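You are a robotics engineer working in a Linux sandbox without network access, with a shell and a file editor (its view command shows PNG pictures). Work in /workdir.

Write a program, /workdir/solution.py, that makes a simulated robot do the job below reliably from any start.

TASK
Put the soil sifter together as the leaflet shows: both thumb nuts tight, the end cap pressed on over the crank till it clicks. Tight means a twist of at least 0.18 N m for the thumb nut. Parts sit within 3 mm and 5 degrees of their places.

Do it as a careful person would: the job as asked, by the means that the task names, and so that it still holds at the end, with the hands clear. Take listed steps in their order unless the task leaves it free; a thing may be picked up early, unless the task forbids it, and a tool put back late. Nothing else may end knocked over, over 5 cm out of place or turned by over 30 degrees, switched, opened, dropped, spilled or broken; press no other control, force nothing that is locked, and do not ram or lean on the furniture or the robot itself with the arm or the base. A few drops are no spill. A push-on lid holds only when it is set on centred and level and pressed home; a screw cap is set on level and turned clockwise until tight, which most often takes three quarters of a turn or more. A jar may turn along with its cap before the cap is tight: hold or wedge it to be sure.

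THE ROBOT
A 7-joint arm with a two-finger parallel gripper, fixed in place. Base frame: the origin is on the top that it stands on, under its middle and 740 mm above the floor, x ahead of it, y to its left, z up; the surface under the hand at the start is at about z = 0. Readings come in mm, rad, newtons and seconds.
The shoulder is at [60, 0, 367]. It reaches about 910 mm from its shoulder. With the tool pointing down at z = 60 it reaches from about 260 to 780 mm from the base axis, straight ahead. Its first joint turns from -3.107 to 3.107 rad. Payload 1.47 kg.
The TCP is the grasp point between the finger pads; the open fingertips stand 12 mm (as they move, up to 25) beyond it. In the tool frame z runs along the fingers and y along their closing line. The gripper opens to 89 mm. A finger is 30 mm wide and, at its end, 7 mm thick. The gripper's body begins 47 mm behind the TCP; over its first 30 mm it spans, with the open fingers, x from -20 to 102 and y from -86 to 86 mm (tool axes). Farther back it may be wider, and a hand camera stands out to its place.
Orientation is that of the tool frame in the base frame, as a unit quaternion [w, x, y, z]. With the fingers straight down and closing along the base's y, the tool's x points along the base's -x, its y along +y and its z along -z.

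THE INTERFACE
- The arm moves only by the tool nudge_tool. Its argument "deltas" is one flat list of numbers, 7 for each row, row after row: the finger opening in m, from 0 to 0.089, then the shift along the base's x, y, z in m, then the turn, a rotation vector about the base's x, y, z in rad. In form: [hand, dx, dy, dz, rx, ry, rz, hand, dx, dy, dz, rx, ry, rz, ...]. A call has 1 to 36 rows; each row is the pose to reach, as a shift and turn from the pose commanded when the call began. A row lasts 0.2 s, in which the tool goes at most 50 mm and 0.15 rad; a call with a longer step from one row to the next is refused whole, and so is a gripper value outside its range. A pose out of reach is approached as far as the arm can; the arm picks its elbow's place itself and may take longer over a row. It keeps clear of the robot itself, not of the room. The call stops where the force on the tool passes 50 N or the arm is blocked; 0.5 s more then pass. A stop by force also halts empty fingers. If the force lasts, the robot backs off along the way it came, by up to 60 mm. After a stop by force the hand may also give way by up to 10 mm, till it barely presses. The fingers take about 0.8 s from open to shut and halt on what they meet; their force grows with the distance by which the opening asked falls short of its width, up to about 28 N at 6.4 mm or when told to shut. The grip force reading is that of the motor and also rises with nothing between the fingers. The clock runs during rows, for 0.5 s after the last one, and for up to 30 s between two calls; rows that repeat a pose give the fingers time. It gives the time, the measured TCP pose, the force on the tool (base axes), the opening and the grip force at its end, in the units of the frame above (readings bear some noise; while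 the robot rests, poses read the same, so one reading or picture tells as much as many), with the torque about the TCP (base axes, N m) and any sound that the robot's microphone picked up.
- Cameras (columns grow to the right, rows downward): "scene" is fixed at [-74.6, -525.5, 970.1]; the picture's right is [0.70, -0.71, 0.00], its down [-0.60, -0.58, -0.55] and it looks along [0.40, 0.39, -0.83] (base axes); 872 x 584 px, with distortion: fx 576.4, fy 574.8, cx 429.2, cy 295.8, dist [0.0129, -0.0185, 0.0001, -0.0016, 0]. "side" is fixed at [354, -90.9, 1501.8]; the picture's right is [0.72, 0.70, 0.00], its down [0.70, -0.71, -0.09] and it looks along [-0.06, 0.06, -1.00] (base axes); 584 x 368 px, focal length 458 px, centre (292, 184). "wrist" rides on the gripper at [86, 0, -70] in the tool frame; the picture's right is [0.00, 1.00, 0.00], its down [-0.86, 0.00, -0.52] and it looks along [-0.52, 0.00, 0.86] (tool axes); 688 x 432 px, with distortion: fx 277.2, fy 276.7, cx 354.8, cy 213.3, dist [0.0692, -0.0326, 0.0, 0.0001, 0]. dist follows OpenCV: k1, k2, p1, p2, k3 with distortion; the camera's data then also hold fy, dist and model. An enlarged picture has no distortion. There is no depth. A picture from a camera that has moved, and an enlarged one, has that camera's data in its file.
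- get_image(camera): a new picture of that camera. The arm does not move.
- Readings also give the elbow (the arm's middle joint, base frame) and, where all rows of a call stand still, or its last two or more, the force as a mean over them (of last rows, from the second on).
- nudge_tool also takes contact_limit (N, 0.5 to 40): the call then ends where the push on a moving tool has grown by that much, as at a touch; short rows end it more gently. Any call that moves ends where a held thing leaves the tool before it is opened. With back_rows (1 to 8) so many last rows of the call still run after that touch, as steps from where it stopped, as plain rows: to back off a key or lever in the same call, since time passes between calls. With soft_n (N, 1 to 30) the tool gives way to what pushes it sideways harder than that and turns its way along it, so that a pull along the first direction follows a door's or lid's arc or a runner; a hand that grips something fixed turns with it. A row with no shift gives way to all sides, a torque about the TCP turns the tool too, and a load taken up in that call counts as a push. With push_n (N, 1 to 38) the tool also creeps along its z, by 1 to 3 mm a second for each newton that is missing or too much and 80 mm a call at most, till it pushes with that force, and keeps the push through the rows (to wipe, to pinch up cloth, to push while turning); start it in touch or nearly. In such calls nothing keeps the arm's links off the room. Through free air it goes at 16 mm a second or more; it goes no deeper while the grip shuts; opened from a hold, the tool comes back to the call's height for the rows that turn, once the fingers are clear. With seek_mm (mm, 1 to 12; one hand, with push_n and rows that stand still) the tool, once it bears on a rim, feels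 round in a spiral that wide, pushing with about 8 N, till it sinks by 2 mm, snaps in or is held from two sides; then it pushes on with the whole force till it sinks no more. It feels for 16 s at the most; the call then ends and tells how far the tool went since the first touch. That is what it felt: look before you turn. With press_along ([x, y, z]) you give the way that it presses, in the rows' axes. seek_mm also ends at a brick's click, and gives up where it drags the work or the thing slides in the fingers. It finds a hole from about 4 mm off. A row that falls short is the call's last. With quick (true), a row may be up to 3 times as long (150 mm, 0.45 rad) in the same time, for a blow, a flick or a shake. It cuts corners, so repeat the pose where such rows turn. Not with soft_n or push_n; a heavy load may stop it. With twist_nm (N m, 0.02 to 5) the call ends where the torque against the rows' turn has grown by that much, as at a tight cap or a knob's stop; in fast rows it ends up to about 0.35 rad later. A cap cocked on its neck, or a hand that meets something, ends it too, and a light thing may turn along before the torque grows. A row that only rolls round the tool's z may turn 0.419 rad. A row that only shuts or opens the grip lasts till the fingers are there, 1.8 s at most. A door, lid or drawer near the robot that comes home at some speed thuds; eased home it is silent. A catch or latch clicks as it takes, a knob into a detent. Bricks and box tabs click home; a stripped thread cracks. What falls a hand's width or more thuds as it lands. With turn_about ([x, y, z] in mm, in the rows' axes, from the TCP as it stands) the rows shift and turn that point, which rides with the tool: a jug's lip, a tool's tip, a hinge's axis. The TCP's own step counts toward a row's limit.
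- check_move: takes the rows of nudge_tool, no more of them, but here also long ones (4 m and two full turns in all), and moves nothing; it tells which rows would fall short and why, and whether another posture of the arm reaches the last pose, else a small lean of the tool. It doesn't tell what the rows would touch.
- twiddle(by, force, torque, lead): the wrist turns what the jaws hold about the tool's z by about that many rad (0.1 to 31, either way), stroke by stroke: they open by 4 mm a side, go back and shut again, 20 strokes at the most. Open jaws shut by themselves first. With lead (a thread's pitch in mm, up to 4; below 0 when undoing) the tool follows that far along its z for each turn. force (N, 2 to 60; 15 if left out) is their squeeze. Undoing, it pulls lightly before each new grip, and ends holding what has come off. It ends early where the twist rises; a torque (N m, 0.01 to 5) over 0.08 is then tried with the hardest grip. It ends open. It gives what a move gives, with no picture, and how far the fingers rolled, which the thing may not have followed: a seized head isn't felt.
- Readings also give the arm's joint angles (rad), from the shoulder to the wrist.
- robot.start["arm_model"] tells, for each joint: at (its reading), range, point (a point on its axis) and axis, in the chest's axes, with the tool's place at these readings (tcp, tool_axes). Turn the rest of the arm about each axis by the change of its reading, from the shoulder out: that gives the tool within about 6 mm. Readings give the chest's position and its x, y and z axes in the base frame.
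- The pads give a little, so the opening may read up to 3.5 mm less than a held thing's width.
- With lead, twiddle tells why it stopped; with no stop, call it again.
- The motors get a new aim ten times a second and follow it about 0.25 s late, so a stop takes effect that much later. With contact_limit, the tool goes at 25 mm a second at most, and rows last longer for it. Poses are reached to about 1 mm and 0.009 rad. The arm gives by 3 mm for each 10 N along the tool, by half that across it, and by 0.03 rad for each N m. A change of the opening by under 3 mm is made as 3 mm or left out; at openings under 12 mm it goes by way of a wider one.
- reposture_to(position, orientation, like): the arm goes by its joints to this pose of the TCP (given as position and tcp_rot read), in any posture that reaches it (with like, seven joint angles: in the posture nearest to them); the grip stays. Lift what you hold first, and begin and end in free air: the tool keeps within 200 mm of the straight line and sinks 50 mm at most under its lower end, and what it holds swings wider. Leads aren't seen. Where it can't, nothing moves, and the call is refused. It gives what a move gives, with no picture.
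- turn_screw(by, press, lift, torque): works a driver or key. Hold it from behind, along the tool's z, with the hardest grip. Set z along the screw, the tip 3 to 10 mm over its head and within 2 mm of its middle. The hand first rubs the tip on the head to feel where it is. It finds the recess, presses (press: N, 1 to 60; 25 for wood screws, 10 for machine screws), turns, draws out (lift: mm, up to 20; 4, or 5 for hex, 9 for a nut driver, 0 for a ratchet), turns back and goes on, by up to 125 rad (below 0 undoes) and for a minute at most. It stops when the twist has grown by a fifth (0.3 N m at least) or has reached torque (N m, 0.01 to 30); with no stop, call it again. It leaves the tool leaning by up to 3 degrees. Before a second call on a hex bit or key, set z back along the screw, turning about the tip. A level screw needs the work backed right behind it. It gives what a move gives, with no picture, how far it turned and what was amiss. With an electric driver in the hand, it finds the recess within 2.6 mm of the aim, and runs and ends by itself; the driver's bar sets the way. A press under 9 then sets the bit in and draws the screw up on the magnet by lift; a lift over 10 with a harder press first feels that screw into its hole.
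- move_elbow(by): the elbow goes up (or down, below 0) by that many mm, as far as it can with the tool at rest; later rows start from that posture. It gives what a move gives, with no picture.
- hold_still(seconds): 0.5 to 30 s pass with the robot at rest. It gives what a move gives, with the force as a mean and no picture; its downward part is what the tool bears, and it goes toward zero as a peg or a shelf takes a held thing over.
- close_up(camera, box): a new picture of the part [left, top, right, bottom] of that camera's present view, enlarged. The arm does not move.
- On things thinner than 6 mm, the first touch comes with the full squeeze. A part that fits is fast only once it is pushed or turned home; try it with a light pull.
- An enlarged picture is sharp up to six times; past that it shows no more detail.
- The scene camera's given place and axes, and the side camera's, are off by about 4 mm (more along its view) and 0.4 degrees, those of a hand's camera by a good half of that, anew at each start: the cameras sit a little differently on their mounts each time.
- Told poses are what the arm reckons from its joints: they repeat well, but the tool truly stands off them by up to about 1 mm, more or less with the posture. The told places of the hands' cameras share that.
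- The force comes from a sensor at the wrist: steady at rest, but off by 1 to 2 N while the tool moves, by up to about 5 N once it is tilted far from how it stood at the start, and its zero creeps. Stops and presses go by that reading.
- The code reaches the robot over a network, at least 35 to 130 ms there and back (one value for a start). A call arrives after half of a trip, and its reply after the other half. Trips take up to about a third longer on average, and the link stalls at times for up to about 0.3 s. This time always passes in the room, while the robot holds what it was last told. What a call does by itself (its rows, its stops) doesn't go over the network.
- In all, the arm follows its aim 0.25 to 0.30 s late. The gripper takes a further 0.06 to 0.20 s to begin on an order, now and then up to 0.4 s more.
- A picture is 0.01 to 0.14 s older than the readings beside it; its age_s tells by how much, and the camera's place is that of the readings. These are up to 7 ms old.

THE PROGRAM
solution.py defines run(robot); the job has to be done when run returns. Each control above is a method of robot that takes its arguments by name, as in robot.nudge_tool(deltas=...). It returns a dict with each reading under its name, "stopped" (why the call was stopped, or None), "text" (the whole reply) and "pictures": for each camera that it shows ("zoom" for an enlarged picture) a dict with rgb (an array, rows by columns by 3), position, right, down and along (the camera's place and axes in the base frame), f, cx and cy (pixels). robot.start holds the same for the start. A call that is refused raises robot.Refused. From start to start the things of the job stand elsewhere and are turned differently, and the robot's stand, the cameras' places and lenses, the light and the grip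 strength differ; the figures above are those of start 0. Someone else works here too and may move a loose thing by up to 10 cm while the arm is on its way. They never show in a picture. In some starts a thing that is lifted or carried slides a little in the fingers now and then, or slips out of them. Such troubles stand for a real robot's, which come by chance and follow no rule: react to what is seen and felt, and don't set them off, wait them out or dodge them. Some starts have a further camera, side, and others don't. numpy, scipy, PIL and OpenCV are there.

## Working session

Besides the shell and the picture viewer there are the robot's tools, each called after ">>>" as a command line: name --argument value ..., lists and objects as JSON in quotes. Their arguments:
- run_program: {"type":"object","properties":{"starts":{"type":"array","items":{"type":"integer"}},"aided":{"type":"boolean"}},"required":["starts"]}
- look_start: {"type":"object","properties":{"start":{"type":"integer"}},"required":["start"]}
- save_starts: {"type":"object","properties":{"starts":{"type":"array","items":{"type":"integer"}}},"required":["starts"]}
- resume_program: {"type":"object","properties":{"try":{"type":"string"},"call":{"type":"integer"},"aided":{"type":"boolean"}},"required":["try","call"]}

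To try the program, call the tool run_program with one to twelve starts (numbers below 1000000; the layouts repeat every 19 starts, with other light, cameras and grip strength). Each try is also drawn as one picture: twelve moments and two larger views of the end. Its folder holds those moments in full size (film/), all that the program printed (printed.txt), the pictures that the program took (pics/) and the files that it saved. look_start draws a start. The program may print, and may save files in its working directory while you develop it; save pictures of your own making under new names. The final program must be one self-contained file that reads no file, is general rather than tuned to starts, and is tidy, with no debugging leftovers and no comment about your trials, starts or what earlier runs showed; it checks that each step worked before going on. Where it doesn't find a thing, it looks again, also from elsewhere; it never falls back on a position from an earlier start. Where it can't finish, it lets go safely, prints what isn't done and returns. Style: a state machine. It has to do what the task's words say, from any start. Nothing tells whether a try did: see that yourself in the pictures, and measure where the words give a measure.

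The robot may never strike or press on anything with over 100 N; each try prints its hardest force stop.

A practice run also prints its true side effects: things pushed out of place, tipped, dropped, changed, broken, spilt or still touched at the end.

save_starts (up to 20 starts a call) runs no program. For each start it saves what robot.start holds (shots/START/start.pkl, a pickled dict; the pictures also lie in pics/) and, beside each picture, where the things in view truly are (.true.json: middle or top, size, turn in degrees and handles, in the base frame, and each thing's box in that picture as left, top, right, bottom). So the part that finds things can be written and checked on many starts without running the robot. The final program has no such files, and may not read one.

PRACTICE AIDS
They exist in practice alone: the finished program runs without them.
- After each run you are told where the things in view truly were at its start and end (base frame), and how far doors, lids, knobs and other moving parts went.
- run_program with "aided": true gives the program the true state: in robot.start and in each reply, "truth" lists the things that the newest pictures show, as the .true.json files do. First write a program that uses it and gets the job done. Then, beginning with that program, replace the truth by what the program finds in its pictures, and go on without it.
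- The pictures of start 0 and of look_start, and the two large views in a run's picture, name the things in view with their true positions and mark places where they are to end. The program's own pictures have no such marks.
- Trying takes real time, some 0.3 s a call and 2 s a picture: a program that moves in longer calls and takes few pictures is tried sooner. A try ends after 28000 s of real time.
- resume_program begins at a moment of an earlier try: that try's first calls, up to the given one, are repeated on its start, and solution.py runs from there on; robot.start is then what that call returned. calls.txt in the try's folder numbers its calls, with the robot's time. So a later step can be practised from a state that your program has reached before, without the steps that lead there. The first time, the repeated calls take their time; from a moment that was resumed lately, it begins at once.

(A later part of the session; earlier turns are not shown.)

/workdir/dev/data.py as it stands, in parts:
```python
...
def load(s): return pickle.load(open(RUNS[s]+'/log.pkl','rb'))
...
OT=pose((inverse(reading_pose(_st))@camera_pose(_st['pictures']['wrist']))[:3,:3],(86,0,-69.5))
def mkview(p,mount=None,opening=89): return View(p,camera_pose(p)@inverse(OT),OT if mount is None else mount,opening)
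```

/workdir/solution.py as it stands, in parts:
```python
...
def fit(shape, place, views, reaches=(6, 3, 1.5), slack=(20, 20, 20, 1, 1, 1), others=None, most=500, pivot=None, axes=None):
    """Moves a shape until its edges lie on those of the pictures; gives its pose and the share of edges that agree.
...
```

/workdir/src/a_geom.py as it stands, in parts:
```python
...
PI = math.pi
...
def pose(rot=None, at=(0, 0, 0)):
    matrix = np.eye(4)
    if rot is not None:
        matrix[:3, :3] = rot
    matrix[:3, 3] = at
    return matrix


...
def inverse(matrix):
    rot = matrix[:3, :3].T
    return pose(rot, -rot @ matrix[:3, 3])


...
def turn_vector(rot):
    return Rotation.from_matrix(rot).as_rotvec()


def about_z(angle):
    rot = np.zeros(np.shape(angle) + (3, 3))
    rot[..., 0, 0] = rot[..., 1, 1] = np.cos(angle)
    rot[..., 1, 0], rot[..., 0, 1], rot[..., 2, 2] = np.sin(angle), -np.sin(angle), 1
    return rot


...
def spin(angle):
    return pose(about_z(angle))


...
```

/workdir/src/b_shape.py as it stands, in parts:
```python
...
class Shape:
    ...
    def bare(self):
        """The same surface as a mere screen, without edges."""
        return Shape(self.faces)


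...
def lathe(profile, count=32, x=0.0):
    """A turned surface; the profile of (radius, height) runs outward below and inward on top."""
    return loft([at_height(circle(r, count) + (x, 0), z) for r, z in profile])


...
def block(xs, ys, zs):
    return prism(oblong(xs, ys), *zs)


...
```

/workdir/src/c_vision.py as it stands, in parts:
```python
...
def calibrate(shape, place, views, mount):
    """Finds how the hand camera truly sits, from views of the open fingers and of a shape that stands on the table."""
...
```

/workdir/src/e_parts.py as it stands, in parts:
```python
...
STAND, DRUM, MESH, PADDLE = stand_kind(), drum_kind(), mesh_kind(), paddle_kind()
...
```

```bash
cd /workdir; cat dev/lib.py dev/data.py dev/t10.py dev/t11.py dev/t16.py dev/t17.py dev/col1.py dev/mk.sh; ls runs
```

```text
import glob,pickle,sys,os,json,time
sys.path.insert(0,'/workdir/dev')
from mont import mont
for _f in sorted(glob.glob('/workdir/src/*.py')): exec(compile(open(_f).read(),_f,'exec'))
np.set_printoptions(precision=2,suppress=True,linewidth=200)
def overlay(view,shapes,label='',others=None,k=1):
    im=cv2.resize(view.rgb[:,:,::-1],None,fx=k,fy=k,interpolation=cv2.INTER_CUBIC)
    for sh in shapes:
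        pts=view.outline(sh,others or Shape(),900)[0]
        for u,v in (view.project(pts)+0.5)*k-0.5: cv2.circle(im,(int(u*16),int(v*16)),10,(255,0,255),-1,cv2.LINE_AA,4)
    cv2.putText(im,label,(4,16),0,0.55,(0,255,255),1,cv2.LINE_AA)
    return im
from lib import *
NAMES={'sifter stand':STAND,'sifter drum':DRUM,'blue mesh':MESH,'red paddle':PADDLE,'green bridge':BRIDGE,'crank':CRANK,'thumb nut':NUT,'yellow end cap':CAP}
RUNS={int(d.split('start')[1]):d for d in sorted(glob.glob('/workdir/runs/01[2-4]_start*')) if os.path.exists(d+'/log.pkl')}
def load(s): return pickle.load(open(RUNS[s]+'/log.pkl','rb'))
from tr import truth as shot_truth
def truths(s):
    log,tr=load(s); names={t['name'] for t in tr}
    return tr+[t for t in shot_truth(s%19) if t['name'] not in names]
_st=pickle.load(open('/workdir/shots/0/start.pkl','rb'))
OT=pose((inverse(reading_pose(_st))@camera_pose(_st['pictures']['wrist']))[:3,:3],(86,0,-69.5))
def mkview(p,mount=None,opening=89): return View(p,camera_pose(p)@inverse(OT),OT if mount is None else mount,opening)
from t9 import *
def room(vs,cast):
    anyw=lambda p:np.ones(p.shape[:2],bool)
    g=guesses(STAND,vs,cast,np.array([300,0,0]),700,ROBOT,anyw,(0,))
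    stand,sc=locate(STAND,vs,[p for _,p in g[:6]],ROBOT)
    boards=[]
    for sgn in (1,-1):
        out=heading(stand[:3,3]-SHOULDER)
        def ok(p):
            d=np.linalg.norm((p-stand[:3,3])[...,:2],axis=-1); m=(d>200)&(d<440)
            if boards: m&=np.linalg.norm((p-boards[0][:3,3])[...,:2],axis=-1)>450
            return m
        g=guesses(BOARDS[0],vs,cast,stand[:3,3],620,ROBOT,ok,(0,)); boards.append(g[0][1]); print('%.2f'%g[0][0],end=' ')
    boards.sort(key=lambda b:-heading(b[:3,3]-SHOULDER))
    yaw=heading(boards[0][:3,3]-boards[1][:3,3])-PI/2
    scr=ROBOT+STAND.shape.moved(stand); res=[]
    for b in boards:
        b=b@spin(PI/2*round(wrap(yaw-heading(b[:3,0]))/(PI/2)))
        res.append(fit(BOARDS[0].shape,b,vs,(20,10,5,3),(30,30,0.3,0.002,0.002,0.3),scr))
    mid=pose(about_z(yaw),(res[0][0][:3,3]+res[1][0][:3,3])/2)
    L=max((fit(LEAFLET.shape,mid@shift(190+dx,dy)@spin(da),vs,(24,12,6,3),(40,40,0.3,0.003,0.003,0.1),scr,200) for dx in (-15,15) for dy in (-25,0,25) for da in (-0.03,0.03)),key=lambda r:r[1])
    return (stand,sc),res,L
if __name__=='__main__':
  for s in [int(a) for a in sys.argv[1:]] or RUNS:
    log,tr=load(s); vs=survey_views(log); cast=colour_cast(vs); t0=time.time()
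    (stand,sc),res,(L,ls)=room(vs,cast)
    def err(name,P,off,per):
        t=[t for t in tr if name in t['name'] and 'yaw' in t]
        if not t: return '-'
        return f"{(apply(P,off)-t[0]['centre'])[:2].round(0)} {math.degrees(wrap(heading(P[:3,0])-math.radians(t[0]['yaw']),per)):.1f}"
    print(s,f'{time.time()-t0:.1f}s stand {sc:.2f}',err('stand',stand,(0,0,68),PI),f'| L {res[0][1]:.2f}',err('left',res[0][0],(0,0,0),PI/2),f'| R {res[1][1]:.2f}',err('right',res[1][0],(0,0,0),PI/2),f'| leaf {ls:.2f}',err('sifter leaflet',L,(96,0,0),PI/2),flush=True)
from t10 import *
MIDS={'sifter drum':(0,0,26),'blue mesh':(0,0,10),'red paddle':(0,0,43),'green bridge':(0,0,5),'crank':(28,0,24),'thumb nut':(0,0,8),'yellow end cap':(0,0,8)}
def go(s):
    log,tr=load(s); vs=survey_views(log); cast=colour_cast(vs)
    (stand,sc),res,(L,ls)=room(vs,cast)
    sv=[View(l[3],None,finger_shape(89).moved(l[2])) for l in log if l[0]=='sifter stand']
    stand,mount=calibrate(STAND.shape,stand,sv+vs,np.eye(4))
    print('\nstart',s,'layout',s%19,'mount',mount[:3,3],np.degrees(turn_vector(mount[:3,:3])),'stand score %.2f'%fit(STAND.shape,stand,sv,(1.5,))[1])
    for v in vs: v.camera=v.told@mount
    scr=ROBOT+STAND.shape.moved(stand).bare()+LEAFLET.shape.moved(L).bare()
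    def zone(p):
        q=apply(inverse(L),p); return (q[...,0]<190)&(q[...,0]>-480)&(np.abs(q[...,1])<600)
    ims=[]; out={}
    for name,kind in list(NAMES.items())[1:]:
        taken=[]
        for n in range(2 if kind is NUT else 1):
            t0=time.time()
            def ok(p):
                m=zone(p)
                for q in taken: m&=np.linalg.norm((p-q)[...,:2],axis=-1)>22
                return m
            g=guesses(kind,vs,cast,apply(L,(-140,0,0)),620,scr,ok,(5,) if kind is not BRIDGE else (15,))
            c=apply(g[0][1],kind.middle); taken.append(c); t1=time.time()
            ent=[i for i,l in enumerate(log) if l[0]==name]
            if not ent: print(name,'no close views'); continue
            i=min(ent,key=lambda i:norm(log[i][1]['centre']-c)); t=log[i][1]
            cv=[View(l[3],mount,finger_shape(89).moved(l[2])) for l in log if l[1] is t or (l[0]==name and l[1]==t)]
            g2=guesses(kind,cv,cast,c,kind.radius+60,scr,lambda p:np.linalg.norm((p-c)[...,:2],axis=-1)<kind.radius*0.5+25,(0,9,21))
            tries=[p for k,p in g2 if k>0.5*g2[0][0]] or [g2[0][1]]
            P,sc=locate(kind,cv,tries,ROBOT); t2=time.time()
            print(f"  {name:15s} surv {g[0][0]:.2f} off {norm((c-t['centre'])[:2]):4.0f} | {t1-t0:.1f}s close {g2[0][0]:.2f} n {len(tries)} {t2-t1:.1f}s score {sc:.2f} err {(apply(P,MIDS[name])-t['centre']).round(1)} tilt {math.degrees(tilt(P)):.0f}/{t['tilt']} low {apply(P,kind.corners)[:,2].min():.1f}",flush=True)
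            out[(name,n)]=(P,sc,t)
            ims+=[cv2.resize(overlay(v,[kind.shape.moved(P)],f'{s} {name} {sc:.2f}'),(688,432)) for v in cv]
    mont(ims,f'/tmp/p{s}.png',4,0.65); pickle.dump((cast,mount,stand,res,L,out),open(f'/tmp/p{s}.pkl','wb'))
if __name__=='__main__':
    for s in [int(a) for a in sys.argv[1:]]: go(s)
from data import *
import lib
D,MT=pickle.load(open('dims2.pkl','rb'))
lib.FY1,lib.FZ,lib.FY2=44.5,fingertip(89),51.5
for it in range(3):
  rows=[]
  for s in MT:
    log,tr=load(s); ms=[[] for _ in range(6)]; gs=[[] for _ in range(6)]
    for l in log:
        v=mkview(l[3],OT@MT[s]); m=Match(v,finger_edges(),v.tool,Shape(),2.5,100)
        if len(m.points)<8: continue
        k=m.weights.argmax(1); i=np.arange(len(k)); mm=m.misses(v.tool)[i,k]*m.grain; w=m.weights[i,k]
        sl=m.pull(v.tool,1)[2]@v.camera[:3,:3].T@v.tool[:3,:3]
        for e in range(6):
            sel=(m.edge==e)&(w>0.7); d=np.array([(0,1,0),(0,0,1),(0,1,0),(0,-1,0),(0,0,1),(0,-1,0)][e])
            ms[e]+=list(mm[sel]/(sl[sel]@d))
    r=np.array([np.median(x) for x in ms]); rows.append((r[:3]+r[3:])/2)
  print(np.mean(rows,0),np.std(rows,0)); d=np.mean(rows,0); lib.FY1+=d[0]; lib.FZ+=d[1]; lib.FY2+=d[2]; print(lib.FY1,lib.FZ,lib.FY2,fingertip(89))
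from t12 import *
for s in (29,34):
    log,tr=load(s)
    rel=[inverse(l[2])@View(l[3]).told for l in log]
    print(s,np.array([np.r_[r[:3,3],np.degrees(turn_vector(r[:3,:3]@rel[0][:3,:3].T)),l[3]['age_s']] for r,l in zip(rel,log)])[:14])

NAMES={'sifter stand':STAND,'sifter drum':DRUM,'blue mesh':MESH,'red paddle':PADDLE,'green bridge':BRIDGE,'crank':CRANK,'thumb nut':NUT,'yellow end cap':CAP}
def room_solids(L):
    front=L@pose(about_y(0.52),(-96,0,0))
    return [TABLE,box((0,120),(-212,212),(-20,308)).moved(front),box((110,400),(-3000,3000),(0,2000)).moved(L),box((-2000,400),(-900,-630),(0,2000)).moved(L),tube(0,130,(0,600),12,555).moved(L)]
class Spy:
    def __init__(self,robot):
        self.r=robot; self.start=robot.start; self.Refused=robot.Refused; self.truth={}; self.last=None; self.upd(robot.start)
    def upd(self,r):
        for t in r.get('truth',[]): self.truth[(t['name'],tuple(t['centre']))]=t
    def __getattr__(self,k):
        def f(**a):
            try: r=getattr(self.r,k)(**a)
            except self.Refused as e: print('REFUSED',k,e,a if k!='nudge_tool' else ''); raise
            self.upd(r); self.last=r
            if k=='reposture_to' and np.abs(np.array(r['joint angles'])-a['like']).max()>0.35: print('OTHER POSTURE',r['joint angles'],np.round(a['like'],2))
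            return r
        return f
def run(robot):
    import pickle
    robot=Spy(robot); arm=Arm(robot); eye=Eye(robot,arm); log=[]
    pl=Planner([box((-2000,2000),(-2000,2000),(-10,300))])
    sg=1 if arm.q[6]>0 else -1
    for az in (-1.5,-0.9,-0.3,0.3,0.9,1.5):
        T=eye.station(SHOULDER*(1,1,0)+360*direction(az),510,az-sg*PI/2,0,0.35)
        ok=arm.travel(pl,T); print(ok,arm.q.round(1)) if az==-1.5 or not ok else 0; eye.shoot(); log.append(('survey',None,arm.tool.copy(),robot.last['pictures']['zoom'],robot.last['truth']))
    tr=list(robot.truth.values()); b=[t for t in tr if 'board' in t['name']][0]
    R=about_z(PI/4*round((b['yaw']+90)/45)); y0=(R.T@b['centre'])[1]+(305 if 'right' in b['name'] else -310)
    L=pose(R,R@(590,y0,0))
    parts=[t for t in tr if t['name'] in NAMES]
    sol=[tube(0,NAMES[t['name']].radius*0.9,(0,t['centre'][2]*2),*t['centre'][:2]) for t in parts]
    pl=Planner(room_solids(L)+sol+[box((-2000,2000),(-2000,2000),(-10,40))])
    order=sorted(range(len(parts)),key=lambda i:(parts[i]['name']!='sifter stand',-heading(np.array(parts[i]['centre'])-SHOULDER)))
    for i in order:
        t=parts[i]; k=NAMES[t['name']]; views=[]
        for n in range(3 if k is STAND else 2):
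            try: v=eye.visit(pl,np.array(t['centre'])+(5,-5,0),k.radius+(20 if k is not CRANK else 35),views,room_solids(L)[1:]+sol[:i]+sol[i+1:])
            except Setback as e: print(t['name'],e); break
            views.append(v); log.append((t['name'],t,arm.tool.copy(),robot.last['pictures']['zoom'],robot.last['truth']))
    pickle.dump((log,tr),open('log.pkl','wb'))
#!/bin/bash
cd /workdir; cat src/a_geom.py dev/d_arm_old.py dev/exhead.py $1 dev/extail.py > solution.py
002_start0
003_start0
004_start7
005_start7
006_start1
006_start12
006_start5
007_start17
008_start17
008_start9
009_start9
010_start9
011_start9
012_start19
012_start22
013_start20
013_start21
013_start22
013_start23
013_start24
013_start25
013_start26
013_start27
013_start28
014_start29
014_start30
014_start31
014_start32
014_start33
014_start34
014_start35
014_start36
014_start37
014_start38
014_start41
014_start46
015_start2
016_start2
```

View /workdir/start0/pics/000_scene.png

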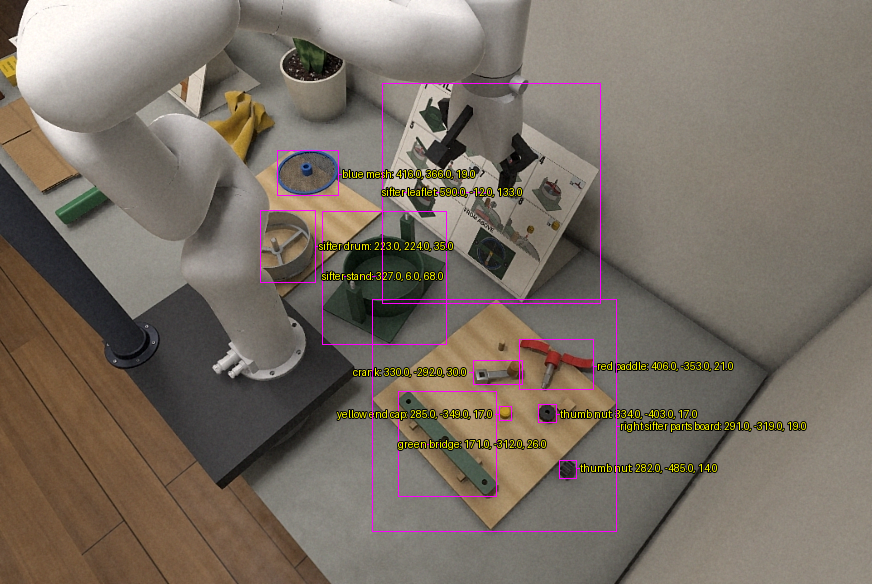

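```bash
cd /workdir; python - <<'E'
import re
s=open('src/b_shape.py').read()
s=s.replace("FY1","45.13").replace("FZ","10.7").replace("FY2","52.7")
open('src/b_shape.py','w').write(s)
E
cat dev/t9.py dev/tr.py; cat > dev/t18.py <<'E'
from data import *
ROBOT=(block((-142,142),(-134,218),(0,100))+lathe([(70,100),(70,300),(0,300)],x=60)).bare()
D,MT=pickle.load(open('/workdir/dev/dims2.pkl','rb'))
for s in MT:
    log,tr=load(s); t=[t for t in tr if 'stand' in t['name']][0]
    S=pose(about_z(math.radians(t['yaw'])),np.array(t['centre'])*(1,1,0)+(4,-3,0))
    vs=[mkview(l[3]) for l in log if l[0] in('survey','sifter stand')]
    cv=vs[6:]
    S,sc=max((fit(STAND.shape,S@spin(a),cv,(8,4,2)) for a in (0,PI/2)),key=lambda r:r[1])
    t0=time.time(); S2,m=calibrate(STAND.shape,S,vs,OT); dt=time.time()-t0
    d=inverse(OT@MT[s])@m; d0=MT[s]
    P,sc2=fit(STAND.shape,S2,cv,(2,1.2))
    print(s,'%.1fs'%dt,'true',d0[:3,3],np.degrees(turn_vector(d0[:3,:3])),'err',d[:3,3],np.degrees(turn_vector(d[:3,:3])),'stand',S2[:2,3]-t['centre'][:2],'refit z %.1f score %.2f'%(P[2,3],sc2))
E
cd dev; python t18.py
```

```text
from data import *
ROBOT=(block((-142,142),(-134,218),(0,100))+lathe([(0,100),(70,100),(70,300),(0,300)],12,60)).bare()
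def survey_views(log): return [View(l[3],None,finger_shape(89).moved(l[2])) for l in log if l[0]=='survey']
if __name__=='__main__':
  for s in [int(a) for a in sys.argv[1:]]:
    log,tr=load(s); vs=survey_views(log); cast=colour_cast(vs); ims=[]
    for col,z in (('green',15),('white',5),('wood',9),('steel',58),('blue',12),('red',20),('black',14),('brown',30),('yellow',14)):
        t0=time.time(); c=Chart(vs,cast,col,np.array([300,-100,z]),700,ROBOT); 
        im=(255*c.sum/(c.count+0.3)).astype(np.uint8); im=np.dstack([np.where(c.count==0,80,im),im,im]).astype(np.uint8)
        im=np.ascontiguousarray(im.transpose(1,0,2)[::-1,::-1][:400]); cv2.putText(im,f'{s} {col} {time.time()-t0:.2f}',(5,20),0,0.6,(0,255,255),1); ims.append(im)
    mont(ims,'/tmp/a.png',3,1)
import json,glob,sys
def truth(s):
    out={}
    for f in glob.glob(f'/workdir/shots/{s}/pics/*.true.json'):
        for t in json.load(open(f))['things']: out[(t['name'],tuple(t['centre']))]=t
    return list(out.values())
if __name__=='__main__':
    for s in sys.argv[1:]:
        print('start',s)
        for t in sorted(truth(s),key=lambda t:t['name']): print('  ',t['name'],t['centre'],t['yaw'],t['tilt'])
29 0.2s true [-0.54  0.55  0.35] [-0.02  0.31 -0.14] err [ 0.09  0.03 -0.44] [-0.02 -0.02 -0.01] stand [-0.2  -0.42] refit z -0.5 score 0.77
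30 0.2s true [-3.62 -0.44  1.31] [-0.22  0.41  0.01] err [0.95 0.58 0.46] [ 0.14 -0.17  0.12] stand [-1.32 -1.3 ] refit z -0.7 score 0.75
31 0.2s true [-0.72  3.18 -5.78] [ 0.06  0.16 -0.13] err [ 0.03 -0.71  0.35] [-0.07 -0.02  0.02] stand [ 0.22 -0.49] refit z -0.6 score 0.75
32 0.2s true [0.79 0.05 3.11] [-0.13 -0.51 -0.17] err [-1.13 -0.35  0.44] [-0.11  0.1  -0.01] stand [0.25 0.25] refit z 1.1 score 0.71
33 0.2s true [ 0.79  0.18 -1.46] [-0.24 -0.11  0.07] err [-0.3  -0.21 -0.38] [-0.07  0.05  0.07] stand [-0.23  0.14] refit z 0.0 score 0.75
34 0.2s true [ 0.51  1.07 -0.88] [-0.08 -0.05 -0.06] err [-0.08  0.06 -0.26] [ 0.01 -0.04  0.05] stand [ 0.48 -1.08] refit z -0.2 score 0.74
35 0.2s true [ 1.11  2.47 -1.63] [ 0.37 -0.15 -0.04] err [-0.4 -0.3 -0.2] [-0.05  0.07 -0.06] stand [-0.81  1.03] refit z -1.1 score 0.75
36 0.3s true [-2.49  0.63 -1.13] [-0.27  0.33 -0.27] err [ 0.36  0.1  -0.24] [-0.   -0.13 -0.02] stand [ 1.97 -0.11] refit z -0.4 score 0.79
37 0.2s true [-0.96  0.48 -2.76] [ 0.19  0.18 -0.22] err [ 0.12 -0.33 -0.58] [-0.04 -0.06 -0.01] stand [ 0.4  -0.06] refit z -1.1 score 0.78
38 0.3s true [-0.42 -1.27 -0.81] [-0.05  0.04 -0.19] err [ 0.11 -0.15  0.3 ] [ 0.01 -0.02  0.  ] stand [-0.4  -0.64] refit z -0.5 score 0.77
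41 0.2s true [-0.85 -1.44  1.95] [-0.21  0.03  0.09] err [ 0.18 -0.22  0.88] [-0.   -0.03 -0.02] stand [-0.53 -1.96] refit z -0.6 score 0.76
46 0.2s true [-1.36 -0.28 -4.31] [-0.16  0.12  0.18] err [ 0.3  -0.21 -0.72] [-0.01 -0.09  0.05] stand [ 1.96 -0.47] refit z -0.8 score 0.77
```

```bash
cd /workdir; cat dev/exhead.py dev/ex7.py; python dev/tr.py 0 1 3 11 12 14 18
```

```text
DOWNR=np.diag([1.,-1,-1])
def room_solids(L):
    front=L@pose(about_y(0.52),(-96,0,0))
    return [TABLE,box((0,120),(-212,212),(-20,308)).moved(front),box((110,400),(-3000,3000),(0,2000)).moved(L),box((-2000,400),(-900,-630),(0,2000)).moved(L),tube(0,130,(0,600),12,555).moved(L)]
def wview(robot,arm):
    w=robot.start['pictures']['wrist']; C=pose(np.stack([w['right'],w['down'],w['along']],1),w['position'])
    return inverse(reading_pose(robot.start))@C
def zoom(robot,arm,P,k):
    w=robot.start['pictures']['wrist']; C=arm.tool@wview(robot,arm); d=apply(inverse(C),P); x,y=d[:2]/d[2]; r2=x*x+y*y; s=1+w['dist'][0]*r2+w['dist'][1]*r2*r2
    u,v=w['f']*x*s+w['cx'],w['fy']*y*s+w['cy']; a,b=344/k,216/k
    u=min(max(u,a),688-a); v=min(max(v,b),432-b)
    return robot.close_up(camera='wrist',box=[float(u-a),float(v-b),float(u+a),float(v+b)])
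MID={'sifter stand':(0,0,68),'sifter drum':(0,0,26),'blue mesh':(0,0,10),'red paddle':(0,0,43),'green bridge':(0,0,5),'crank':(28,0,24),'yellow end cap':(0,0,8),'thumb nut':(0,0,8)}
def tpose(t):
    R=about_z(math.radians(t['yaw']))@about_y(math.radians(t['tilt'])); return pose(R,np.array(t['centre'])-R@MID[t['name']])
def run(robot):
    import pickle,time
    np.set_printoptions(precision=2,suppress=True,linewidth=200)
    g=robot.get_image(camera='wrist'); print(g['text'],list(g)); robot.start={**robot.hold_still(seconds=0.5),'pictures':g['pictures'],'truth':g['truth']}; arm=Arm(robot); tr={}; log=[]
    def upd(r):
        new={}
        for t in r.get('truth',[]): new.setdefault(t['name'],[]).append(t)
        for k,v in new.items():
            tr[k]=v if k!='thumb nut' else ([t for t in v if t['centre'][2]<100] or tr.get(k))
    upd(robot.start); upd(robot.get_image(camera='scene')); tr['thumb nut']=[dict(name='thumb nut',centre=[315.,-288,17],yaw=49,tilt=0)]
    tr['crank']=[dict(name='crank',centre=[403.,-309,33],yaw=116,tilt=0)];tr['yellow end cap']=[dict(name='yellow end cap',centre=[298.,-221,17],yaw=0,tilt=0)]
    def say(tag):
        r=arm.reading; print(tag,'t',r['t'],'pos',arm.tool[:3,3],'F',arm.force,'T',r['wrist_torque'],'open',r['opening'],r['grasp_force'],'stop',r['stopped'],{k:v for k,v in r.items() if k not in('text','t','position','tcp_rot','ft_force','mean force','wrist_torque','opening','grasp_force','joint angles','elbow','truth','pictures','stopped','chest position','chest axes') and 'joints allow' not in k})
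    def pic(tag,P,k,name):
        r=zoom(robot,arm,P,k); upd(r); log.append((tag,arm.tool.copy(),arm.opening,r['pictures']['zoom'],r.get('truth')))
        print('  pic',tag,[(t['centre'],t['yaw'],t['tilt']) for t in r.get('truth',[]) if t['name']==name]); pickle.dump(log,open('log.pkl','wb'))
    st=tr['sifter stand'][0]; S=tpose(st)
    L=pose(about_z(0),(590,st['centre'][1],0))
    solids=room_solids(L)+[tube(0,135,(0,170),*st['centre'][:2]),box((-2000,2000),(-2000,2000),(0,60))]
    pl=Planner(solids); pl2=Planner(room_solids(L))
    def goto(T,visits=()):
        q=pl2.posture(T,arm.q,visits)
        arm.travel(pl,q)
    def best_yaw(T,period):
        az=heading(T[:3,3]-SHOULDER); return min((T@spin(k*period) for k in range(int(round(2*PI/period)))),key=lambda A:abs(wrap(heading(A[:3,0])-az)))
    def do(name,idx,h,width,period,target,seat,tperiod):
        for attempt in range(4):
            pic(name+' far',tpose(tr[name][idx])[:3,3],1.0,name)
            P=tpose(tr[name][idx]); G=pose(DOWNR,(0,0,h+fingertip(width)))
            T=best_yaw(P@G,period); G=inverse(P)@T
            goto(shift(z=130)@T,[T]); arm.set_grip(width+22); pic(name+' above',P[:3,3],2,name)
            P=tpose(min(tr[name],key=lambda t:norm(np.array(t['centre'])-P[:3,3]))); T=P@G
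            arm.go(T,pace=25); say('at grasp'); arm.set_grip(0); say('closed')
            arm.nudge((0,0,30),pace=10,rest=3); say('lifted30')
            arm.nudge((0,0,170),pace=20,rest=3); say('lifted'); pic(name+' held',arm.tool[:3,3],1.5,name)
            if arm.opening>width-4: break
        A=target@shift(z=seat)
        az=heading(A[:3,3]-SHOULDER)
        A=min((A@spin(k*tperiod) for k in range(int(round(2*PI/tperiod)))),key=lambda A:abs(wrap(heading((A@G)[:3,0])-az)))
        T=A@G
        goto(shift(z=110)@T,[T]); pic(name+' hover',T[:3,3],1.0,name)
        return T
    def down(z0,z1,limit=8):
        arm.nudge((0,0,-z0),pace=20,rest=3); say('near'); pic('near',arm.tool[:3,3],1.3,'')
        arm.nudge((0,0,-z1),pace=4,contact_limit=limit); say('touch')
    def leave(name,w):
        arm.set_grip(w); say('opened'); arm.nudge((0,0,110)); pic(name+' placed',S[:3,3]+(0,0,110),1.3,name)
    def seek():
        pass
    try:

DOWNR=np.diag([1.,-1,-1])
def room_solids(L):
    front=L@pose(about_y(0.52),(-96,0,0))
    return [TABLE,box((0,120),(-212,212),(-20,308)).moved(front),box((110,400),(-3000,3000),(0,2000)).moved(L),box((-2000,400),(-900,-630),(0,2000)).moved(L),tube(0,130,(0,600),12,555).moved(L)]
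def wview(robot,arm):
    w=robot.start['pictures']['wrist']; C=pose(np.stack([w['right'],w['down'],w['along']],1),w['position'])
    return inverse(reading_pose(robot.start))@C
def zoom(robot,arm,P,k):
    w=robot.start['pictures']['wrist']; C=arm.tool@wview(robot,arm); d=apply(inverse(C),P); x,y=d[:2]/d[2]; r2=x*x+y*y; s=1+w['dist'][0]*r2+w['dist'][1]*r2*r2
    u,v=w['f']*x*s+w['cx'],w['fy']*y*s+w['cy']; a,b=344/k,216/k
    u=min(max(u,a),688-a); v=min(max(v,b),432-b)
    return robot.close_up(camera='wrist',box=[float(u-a),float(v-b),float(u+a),float(v+b)])
MID={'sifter stand':(0,0,68),'sifter drum':(0,0,26),'blue mesh':(0,0,10),'red paddle':(0,0,43),'green bridge':(0,0,5),'crank':(28,0,24),'yellow end cap':(0,0,8),'thumb nut':(0,0,8)}
def tpose(t):
    R=about_z(math.radians(t['yaw']))@about_y(math.radians(t['tilt'])); return pose(R,np.array(t['centre'])-R@MID[t['name']])
def run(robot):
    import pickle,time
    np.set_printoptions(precision=2,suppress=True,linewidth=200)
    g=robot.get_image(camera='wrist'); print(g['text'],list(g)); robot.start={**robot.hold_still(seconds=0.5),'pictures':g['pictures'],'truth':g['truth']}; arm=Arm(robot); tr={}; log=[]
    def upd(r):
        new={}
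        for t in r.get('truth',[]): new.setdefault(t['name'],[]).append(t)
        for k,v in new.items():
            tr[k]=v if k!='thumb nut' else ([t for t in v if t['centre'][2]<100] or tr.get(k))
    upd(robot.start); upd(robot.get_image(camera='scene')); tr['thumb nut']=[dict(name='thumb nut',centre=[315.,-288,17],yaw=49,tilt=0)]
    tr['crank']=[dict(name='crank',centre=[403.,-309,33],yaw=116,tilt=0)];tr['yellow end cap']=[dict(name='yellow end cap',centre=[298.,-221,17],yaw=0,tilt=0)]
    def say(tag):
        r=arm.reading; print(tag,'t',r['t'],'pos',arm.tool[:3,3],'F',arm.force,'T',r['wrist_torque'],'open',r['opening'],r['grasp_force'],'stop',r['stopped'],{k:v for k,v in r.items() if k not in('text','t','position','tcp_rot','ft_force','mean force','wrist_torque','opening','grasp_force','joint angles','elbow','truth','pictures','stopped','chest position','chest axes') and 'joints allow' not in k})
    def pic(tag,P,k,name):
        r=zoom(robot,arm,P,k); upd(r); log.append((tag,arm.tool.copy(),arm.opening,r['pictures']['zoom'],r.get('truth')))
        print('  pic',tag,[(t['centre'],t['yaw'],t['tilt']) for t in r.get('truth',[]) if t['name']==name]); pickle.dump(log,open('log.pkl','wb'))
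    st=tr['sifter stand'][0]; S=tpose(st)
    L=pose(about_z(0),(590,st['centre'][1],0))
    solids=room_solids(L)+[tube(0,135,(0,170),*st['centre'][:2]),box((-2000,2000),(-2000,2000),(0,60))]
    pl=Planner(solids); pl2=Planner(room_solids(L))
    def goto(T,visits=()):
        q=pl2.posture(T,arm.q,visits)
        arm.travel(pl,q)
    def best_yaw(T,period):
        az=heading(T[:3,3]-SHOULDER); return min((T@spin(k*period) for k in range(int(round(2*PI/period)))),key=lambda A:abs(wrap(heading(A[:3,0])-az)))
    def do(name,idx,h,width,period,target,seat,tperiod):
        for attempt in range(4):
            pic(name+' far',tpose(tr[name][idx])[:3,3],1.0,name)
            P=tpose(tr[name][idx]); G=pose(DOWNR,(0,0,h+fingertip(width)))
            T=best_yaw(P@G,period); G=inverse(P)@T
            goto(shift(z=130)@T,[T]); arm.set_grip(width+22); pic(name+' above',P[:3,3],2,name)
            P=tpose(min(tr[name],key=lambda t:norm(np.array(t['centre'])-P[:3,3]))); T=P@G
            arm.go(T,pace=25); say('at grasp'); arm.set_grip(0); say('closed')
            arm.nudge((0,0,30),pace=10,rest=3); say('lifted30')
            arm.nudge((0,0,170),pace=20,rest=3); say('lifted'); pic(name+' held',arm.tool[:3,3],1.5,name)
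            if arm.opening>width-4: break
        A=target@shift(z=seat)
        az=heading(A[:3,3]-SHOULDER)
        A=min((A@spin(k*tperiod) for k in range(int(round(2*PI/tperiod)))),key=lambda A:abs(wrap(heading((A@G)[:3,0])-az)))
        T=A@G
        goto(shift(z=110)@T,[T]); pic(name+' hover',T[:3,3],1.0,name)
        return T
    def down(z0,z1,limit=8):
        arm.nudge((0,0,-z0),pace=20,rest=3); say('near'); pic('near',arm.tool[:3,3],1.3,'')
        arm.nudge((0,0,-z1),pace=4,contact_limit=limit); say('touch')
    def leave(name,w):
        arm.set_grip(w); say('opened'); arm.nudge((0,0,110)); pic(name+' placed',S[:3,3]+(0,0,110),1.3,name)
    def seek():
        pass
    try:
        arm.grip=43
        r=robot.twiddle(by=31,force=20,torque=0.25,lead=1.25); arm.note(r); say('twiddle'); print(r['text']); pic('nut',arm.tool[:3,3],2,'thumb nut')
        arm.set_grip(0); say('grip')
        for i in range(8):
            arm.rows([((0,0,0),(0,0,-0.03))]*3); say('twist')
            if abs(arm.reading['wrist_torque'][2])>0.45: break
        leave('thumb nut',50)
        T=do('thumb nut',0,2,29,PI/6,S@shift(-94.3),128,PI/6); down(90,35)
        r=robot.twiddle(by=31,force=20,torque=0.25,lead=1.25); arm.note(r); say('twiddle'); pic('nut',arm.tool[:3,3],2,'thumb nut')
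        r=robot.twiddle(by=31,force=20,torque=0.25,lead=1.25); arm.note(r); say('twiddle'); pic('nut',arm.tool[:3,3],2,'thumb nut')
        leave('thumb nut',50)
        T=do('crank',0,1.5,22,PI,S@spin(PI/2),137,PI); down(75,45); leave('crank',45)
        T=do('yellow end cap',0,2,20,PI/12,S,154,PI/12); down(90,30,4)
        for i in range(12):
            arm.nudge((0,0,-1),rest=2); say('press'); pic('cap',arm.tool[:3,3],3,'yellow end cap')
            if arm.force[2]>40: break
        leave('yellow end cap',45)
    except Exception as e:
        import traceback; traceback.print_exc()
start 0
   blue mesh [416.0, 366.0, 19.0] 81.0 0
   crank [330.0, -292.0, 30.0] -37.0 8
   green bridge [171.0, -312.0, 26.0] -93.0 0
   red paddle [406.0, -353.0, 21.0] -69.0 90
   right sifter parts board [291.0, -319.0, 19.0] -93.0 0
   sifter drum [223.0, 224.0, 35.0] -85.0 0
   sifter leaflet [590.0, -12.0, 133.0] -91.0 0
   sifter stand [327.0, 6.0, 68.0] 15.0 0
   thumb nut [334.0, -403.0, 17.0] 123.0 0
   thumb nut [282.0, -485.0, 14.0] 2.0 90
   yellow end cap [285.0, -349.0, 17.0] 48.0 0
start 1
   blue mesh [432.0, 247.0, 19.0] 84.0 0
   crank [499.0, -511.0, 16.0] -60.0 90
   green bridge [200.0, -425.0, 26.0] -90.0 0
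   red paddle [439.0, -387.0, 52.0] -169.0 0
   right sifter parts board [320.0, -425.0, 19.0] -90.0 0
   sifter drum [237.0, 116.0, 35.0] -84.0 0
   sifter stand [326.0, -118.0, 68.0] -24.0 0
   thumb nut [280.0, -364.0, 17.0] 139.0 0
   thumb nut [289.0, -472.0, 17.0] 46.0 0
   yellow end cap [315.0, -538.0, 17.0] 144.0 0
start 3
   blue mesh [305.0, 345.0, 19.0] -85.0 0
   crank [847.0, -243.0, 30.0] -151.0 8
   green bridge [583.0, -301.0, 26.0] -45.0 0
   left sifter parts board [237.0, 216.0, 5.0] -45.0 0
   red paddle [663.0, -123.0, 52.0] -106.0 0
   sifter drum [230.0, 121.0, 35.0] -45.0 0
   sifter leaflet [643.0, 196.0, 133.0] -45.0 0
   sifter stand [432.0, 39.0, 68.0] -142.0 0
   thumb nut [763.0, -71.0, 12.0] -7.0 39
   thumb nut [677.0, -277.0, 17.0] 0.0 0
   yellow end cap [707.0, -205.0, 17.0] -138.0 0
start 11
   blue mesh [455.0, 161.0, 19.0] -174.0 0
   crank [489.0, -622.0, 16.0] 66.0 90
   green bridge [176.0, -523.0, 26.0] -87.0 0
   red paddle [301.0, -686.0, 13.0] 111.0 90
   right sifter parts board [296.0, -516.0, 19.0] -87.0 0
   sifter drum [228.0, 32.0, 35.0] -92.0 0
   sifter stand [361.0, -212.0, 68.0] -96.0 0
   thumb nut [453.0, -476.0, 17.0] 150.0 0
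   thumb nut [286.0, -456.0, 17.0] 47.0 0
   yellow end cap [313.0, -547.0, 17.0] 177.0 0
start 12
   blue mesh [428.0, 242.0, 19.0] -174.0 0
   crank [348.0, -484.0, 30.0] -80.0 8
   green bridge [185.0, -372.0, 26.0] -93.0 0
   red paddle [394.0, -319.0, 53.0] -93.0 0
   right sifter parts board [305.0, -379.0, 19.0] -93.0 0
   sifter drum [238.0, 177.0, 35.0] -91.0 0
   sifter leaflet [590.0, -70.0, 133.0] -90.0 0
   sifter stand [332.0, -76.0, 68.0] 150.0 0
   thumb nut [320.0, -344.0, 17.0] -47.0 0
   thumb nut [294.0, -394.0, 17.0] 175.0 0
   yellow end cap [492.0, -499.0, 8.0] -160.0 180
start 14
   blue mesh [449.0, 450.0, 18.0] -174.0 7
   crank [295.0, -90.0, 30.0] -15.0 8
   green bridge [200.0, -225.0, 26.0] -90.0 0
   left sifter parts board [283.0, 396.0, 5.0] -89.0 0
   potted snake plant [602.0, 635.0, 289.0] 90.0 0
   red paddle [324.0, -204.0, 52.0] 29.0 0
   sifter drum [212.0, 333.0, 35.0] -89.0 0
   sifter leaflet [590.0, 80.0, 133.0] -90.0 0
   sifter stand [325.0, 78.0, 68.0] 75.0 0
   thumb nut [348.0, -336.0, 17.0] 138.0 0
   thumb nut [288.0, -344.0, 17.0] -124.0 0
   yellow end cap [458.0, -396.0, 10.0] -2.0 90
start 18
   blue mesh [436.0, 254.0, 19.0] 110.0 0
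   crank [434.0, -510.0, 33.0] 116.0 0
   green bridge [200.0, -375.0, 26.0] -90.0 0
   red paddle [405.0, -310.0, 53.0] -90.0 0
   right sifter parts board [320.0, -375.0, 19.0] -90.0 0
   sifter drum [210.0, 174.0, 35.0] -93.0 0
   sifter stand [314.0, -59.0, 68.0] -16.0 0
   thumb nut [470.0, -338.0, 17.0] -104.0 0
   thumb nut [287.0, -288.0, 17.0] 67.0 0
   yellow end cap [351.0, -367.0, 17.0] 9.0 0
```

```bash
cd /workdir; grep -n -i twiddle runs/011_start9/calls.txt runs/010_start9/calls.txt | cut -c1-260; grep -n -A12 -m1 "^twiddle" runs/011_start9/printed.txt | cut -c1-420; grep -n -B6 -m1 twiddle runs/010_start9/calls.txt | cut -c1-200
```

```text
runs/011_start9/calls.txt:98:98 172.8 s twiddle
runs/011_start9/calls.txt:103:103 234.6 s twiddle
runs/011_start9/calls.txt:133:133 333.5 s twiddle
runs/011_start9/calls.txt:135:135 394.1 s twiddle
runs/011_start9/calls.txt:140:140 429.2 s twiddle
runs/011_start9/calls.txt:159:159 461.9 s twiddle
runs/010_start9/calls.txt:98:98 172.8 s twiddle
runs/010_start9/calls.txt:103:103 234.6 s twiddle
runs/010_start9/calls.txt:133:133 333.5 s twiddle
runs/010_start9/calls.txt:135:135 394.1 s twiddle
2:twiddle t 429.2 pos [427.6  45.3 153.5] F [-0.09 -0.22 -0.17] T [0.04, 0.01, -0.02] open 42.9 0.0 stop the twist at the wrist rose to the torque asked for {'fingers rolled': 4.049, 'strokes': 4}
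3-  pic nut [([254.0, 116.0, 138.0], 27.0, 0), ([428.0, 45.0, 136.0], 80.0, 0)]
4-grip t 431.0 pos [427.6  45.3 153.5] F [-0.13 -0.27 -0.04] T [-0.23, -0.12, -0.06] open 27.9 28.2 stop None {}
5-twist t 432.2 pos [427.6  45.3 153.5] F [ 0.09 -0.72 -0.02] T [0.0, -0.04, 0.27] open 27.9 28.2 stop None {}
6-twist t 433.4 pos [427.7  45.3 153.5] F [ 0.15 -0.29  0.26] T [-0.04, 0.05, 0.21] open 27.9 27.7 stop None {}
7-twist t 434.6 pos [427.7  45.4 153.5] F [ 0.09 -0.34  0.16] T [0.31, 0.09, 0.32] open 27.9 28.6 stop None {}
8-twist t 435.8 pos [427.7  45.3 153.5] F [ 0.16 -0.48  0.07] T [0.04, -0.02, 0.39] open 27.9 27.7 stop None {}
9-twist t 437.0 pos [427.8  45.4 153.4] F [ 0.27 -0.74  0.05] T [-0.18, -0.02, 0.22] open 28.5 27.6 stop None {}
10-twist t 438.3 pos [427.8  45.4 153.4] F [ 0.2  -0.93  0.15] T [0.39, 0.13, 0.34] open 28.5 28.4 stop None {}
11-twist t 439.5 pos [427.8  45.4 153.4] F [ 0.14 -0.81  0.29] T [0.39, 0.1, 0.36] open 28.5 27.5 stop None {}
12-twist t 440.7 pos [427.8  45.4 153.4] F [ 0.15 -1.37  0.51] T [-0.04, 0.09, 0.36] open 28.5 27.2 stop None {}
13-twist t 441.9 pos [427.8  45.3 153.3] F [ 0.07 -0.86  0.35] T [0.28, 0.09, 0.39] open 28.5 27.7 stop None {}
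14-twist t 443.1 pos [427.7  45.3 153.3] F [ 0.01 -1.22  0.21] T [0.05, 0.0, 0.37] open 28.5 27.7 stop None {}
92-92 126.9 s reposture_to
93-93 128.1 s reposture_to
94-94 128.1 s close_up
95-95 130.4 s nudge_tool
96-96 130.4 s close_up
97-97 132.1 s nudge_tool
98:98 172.8 s twiddle
```

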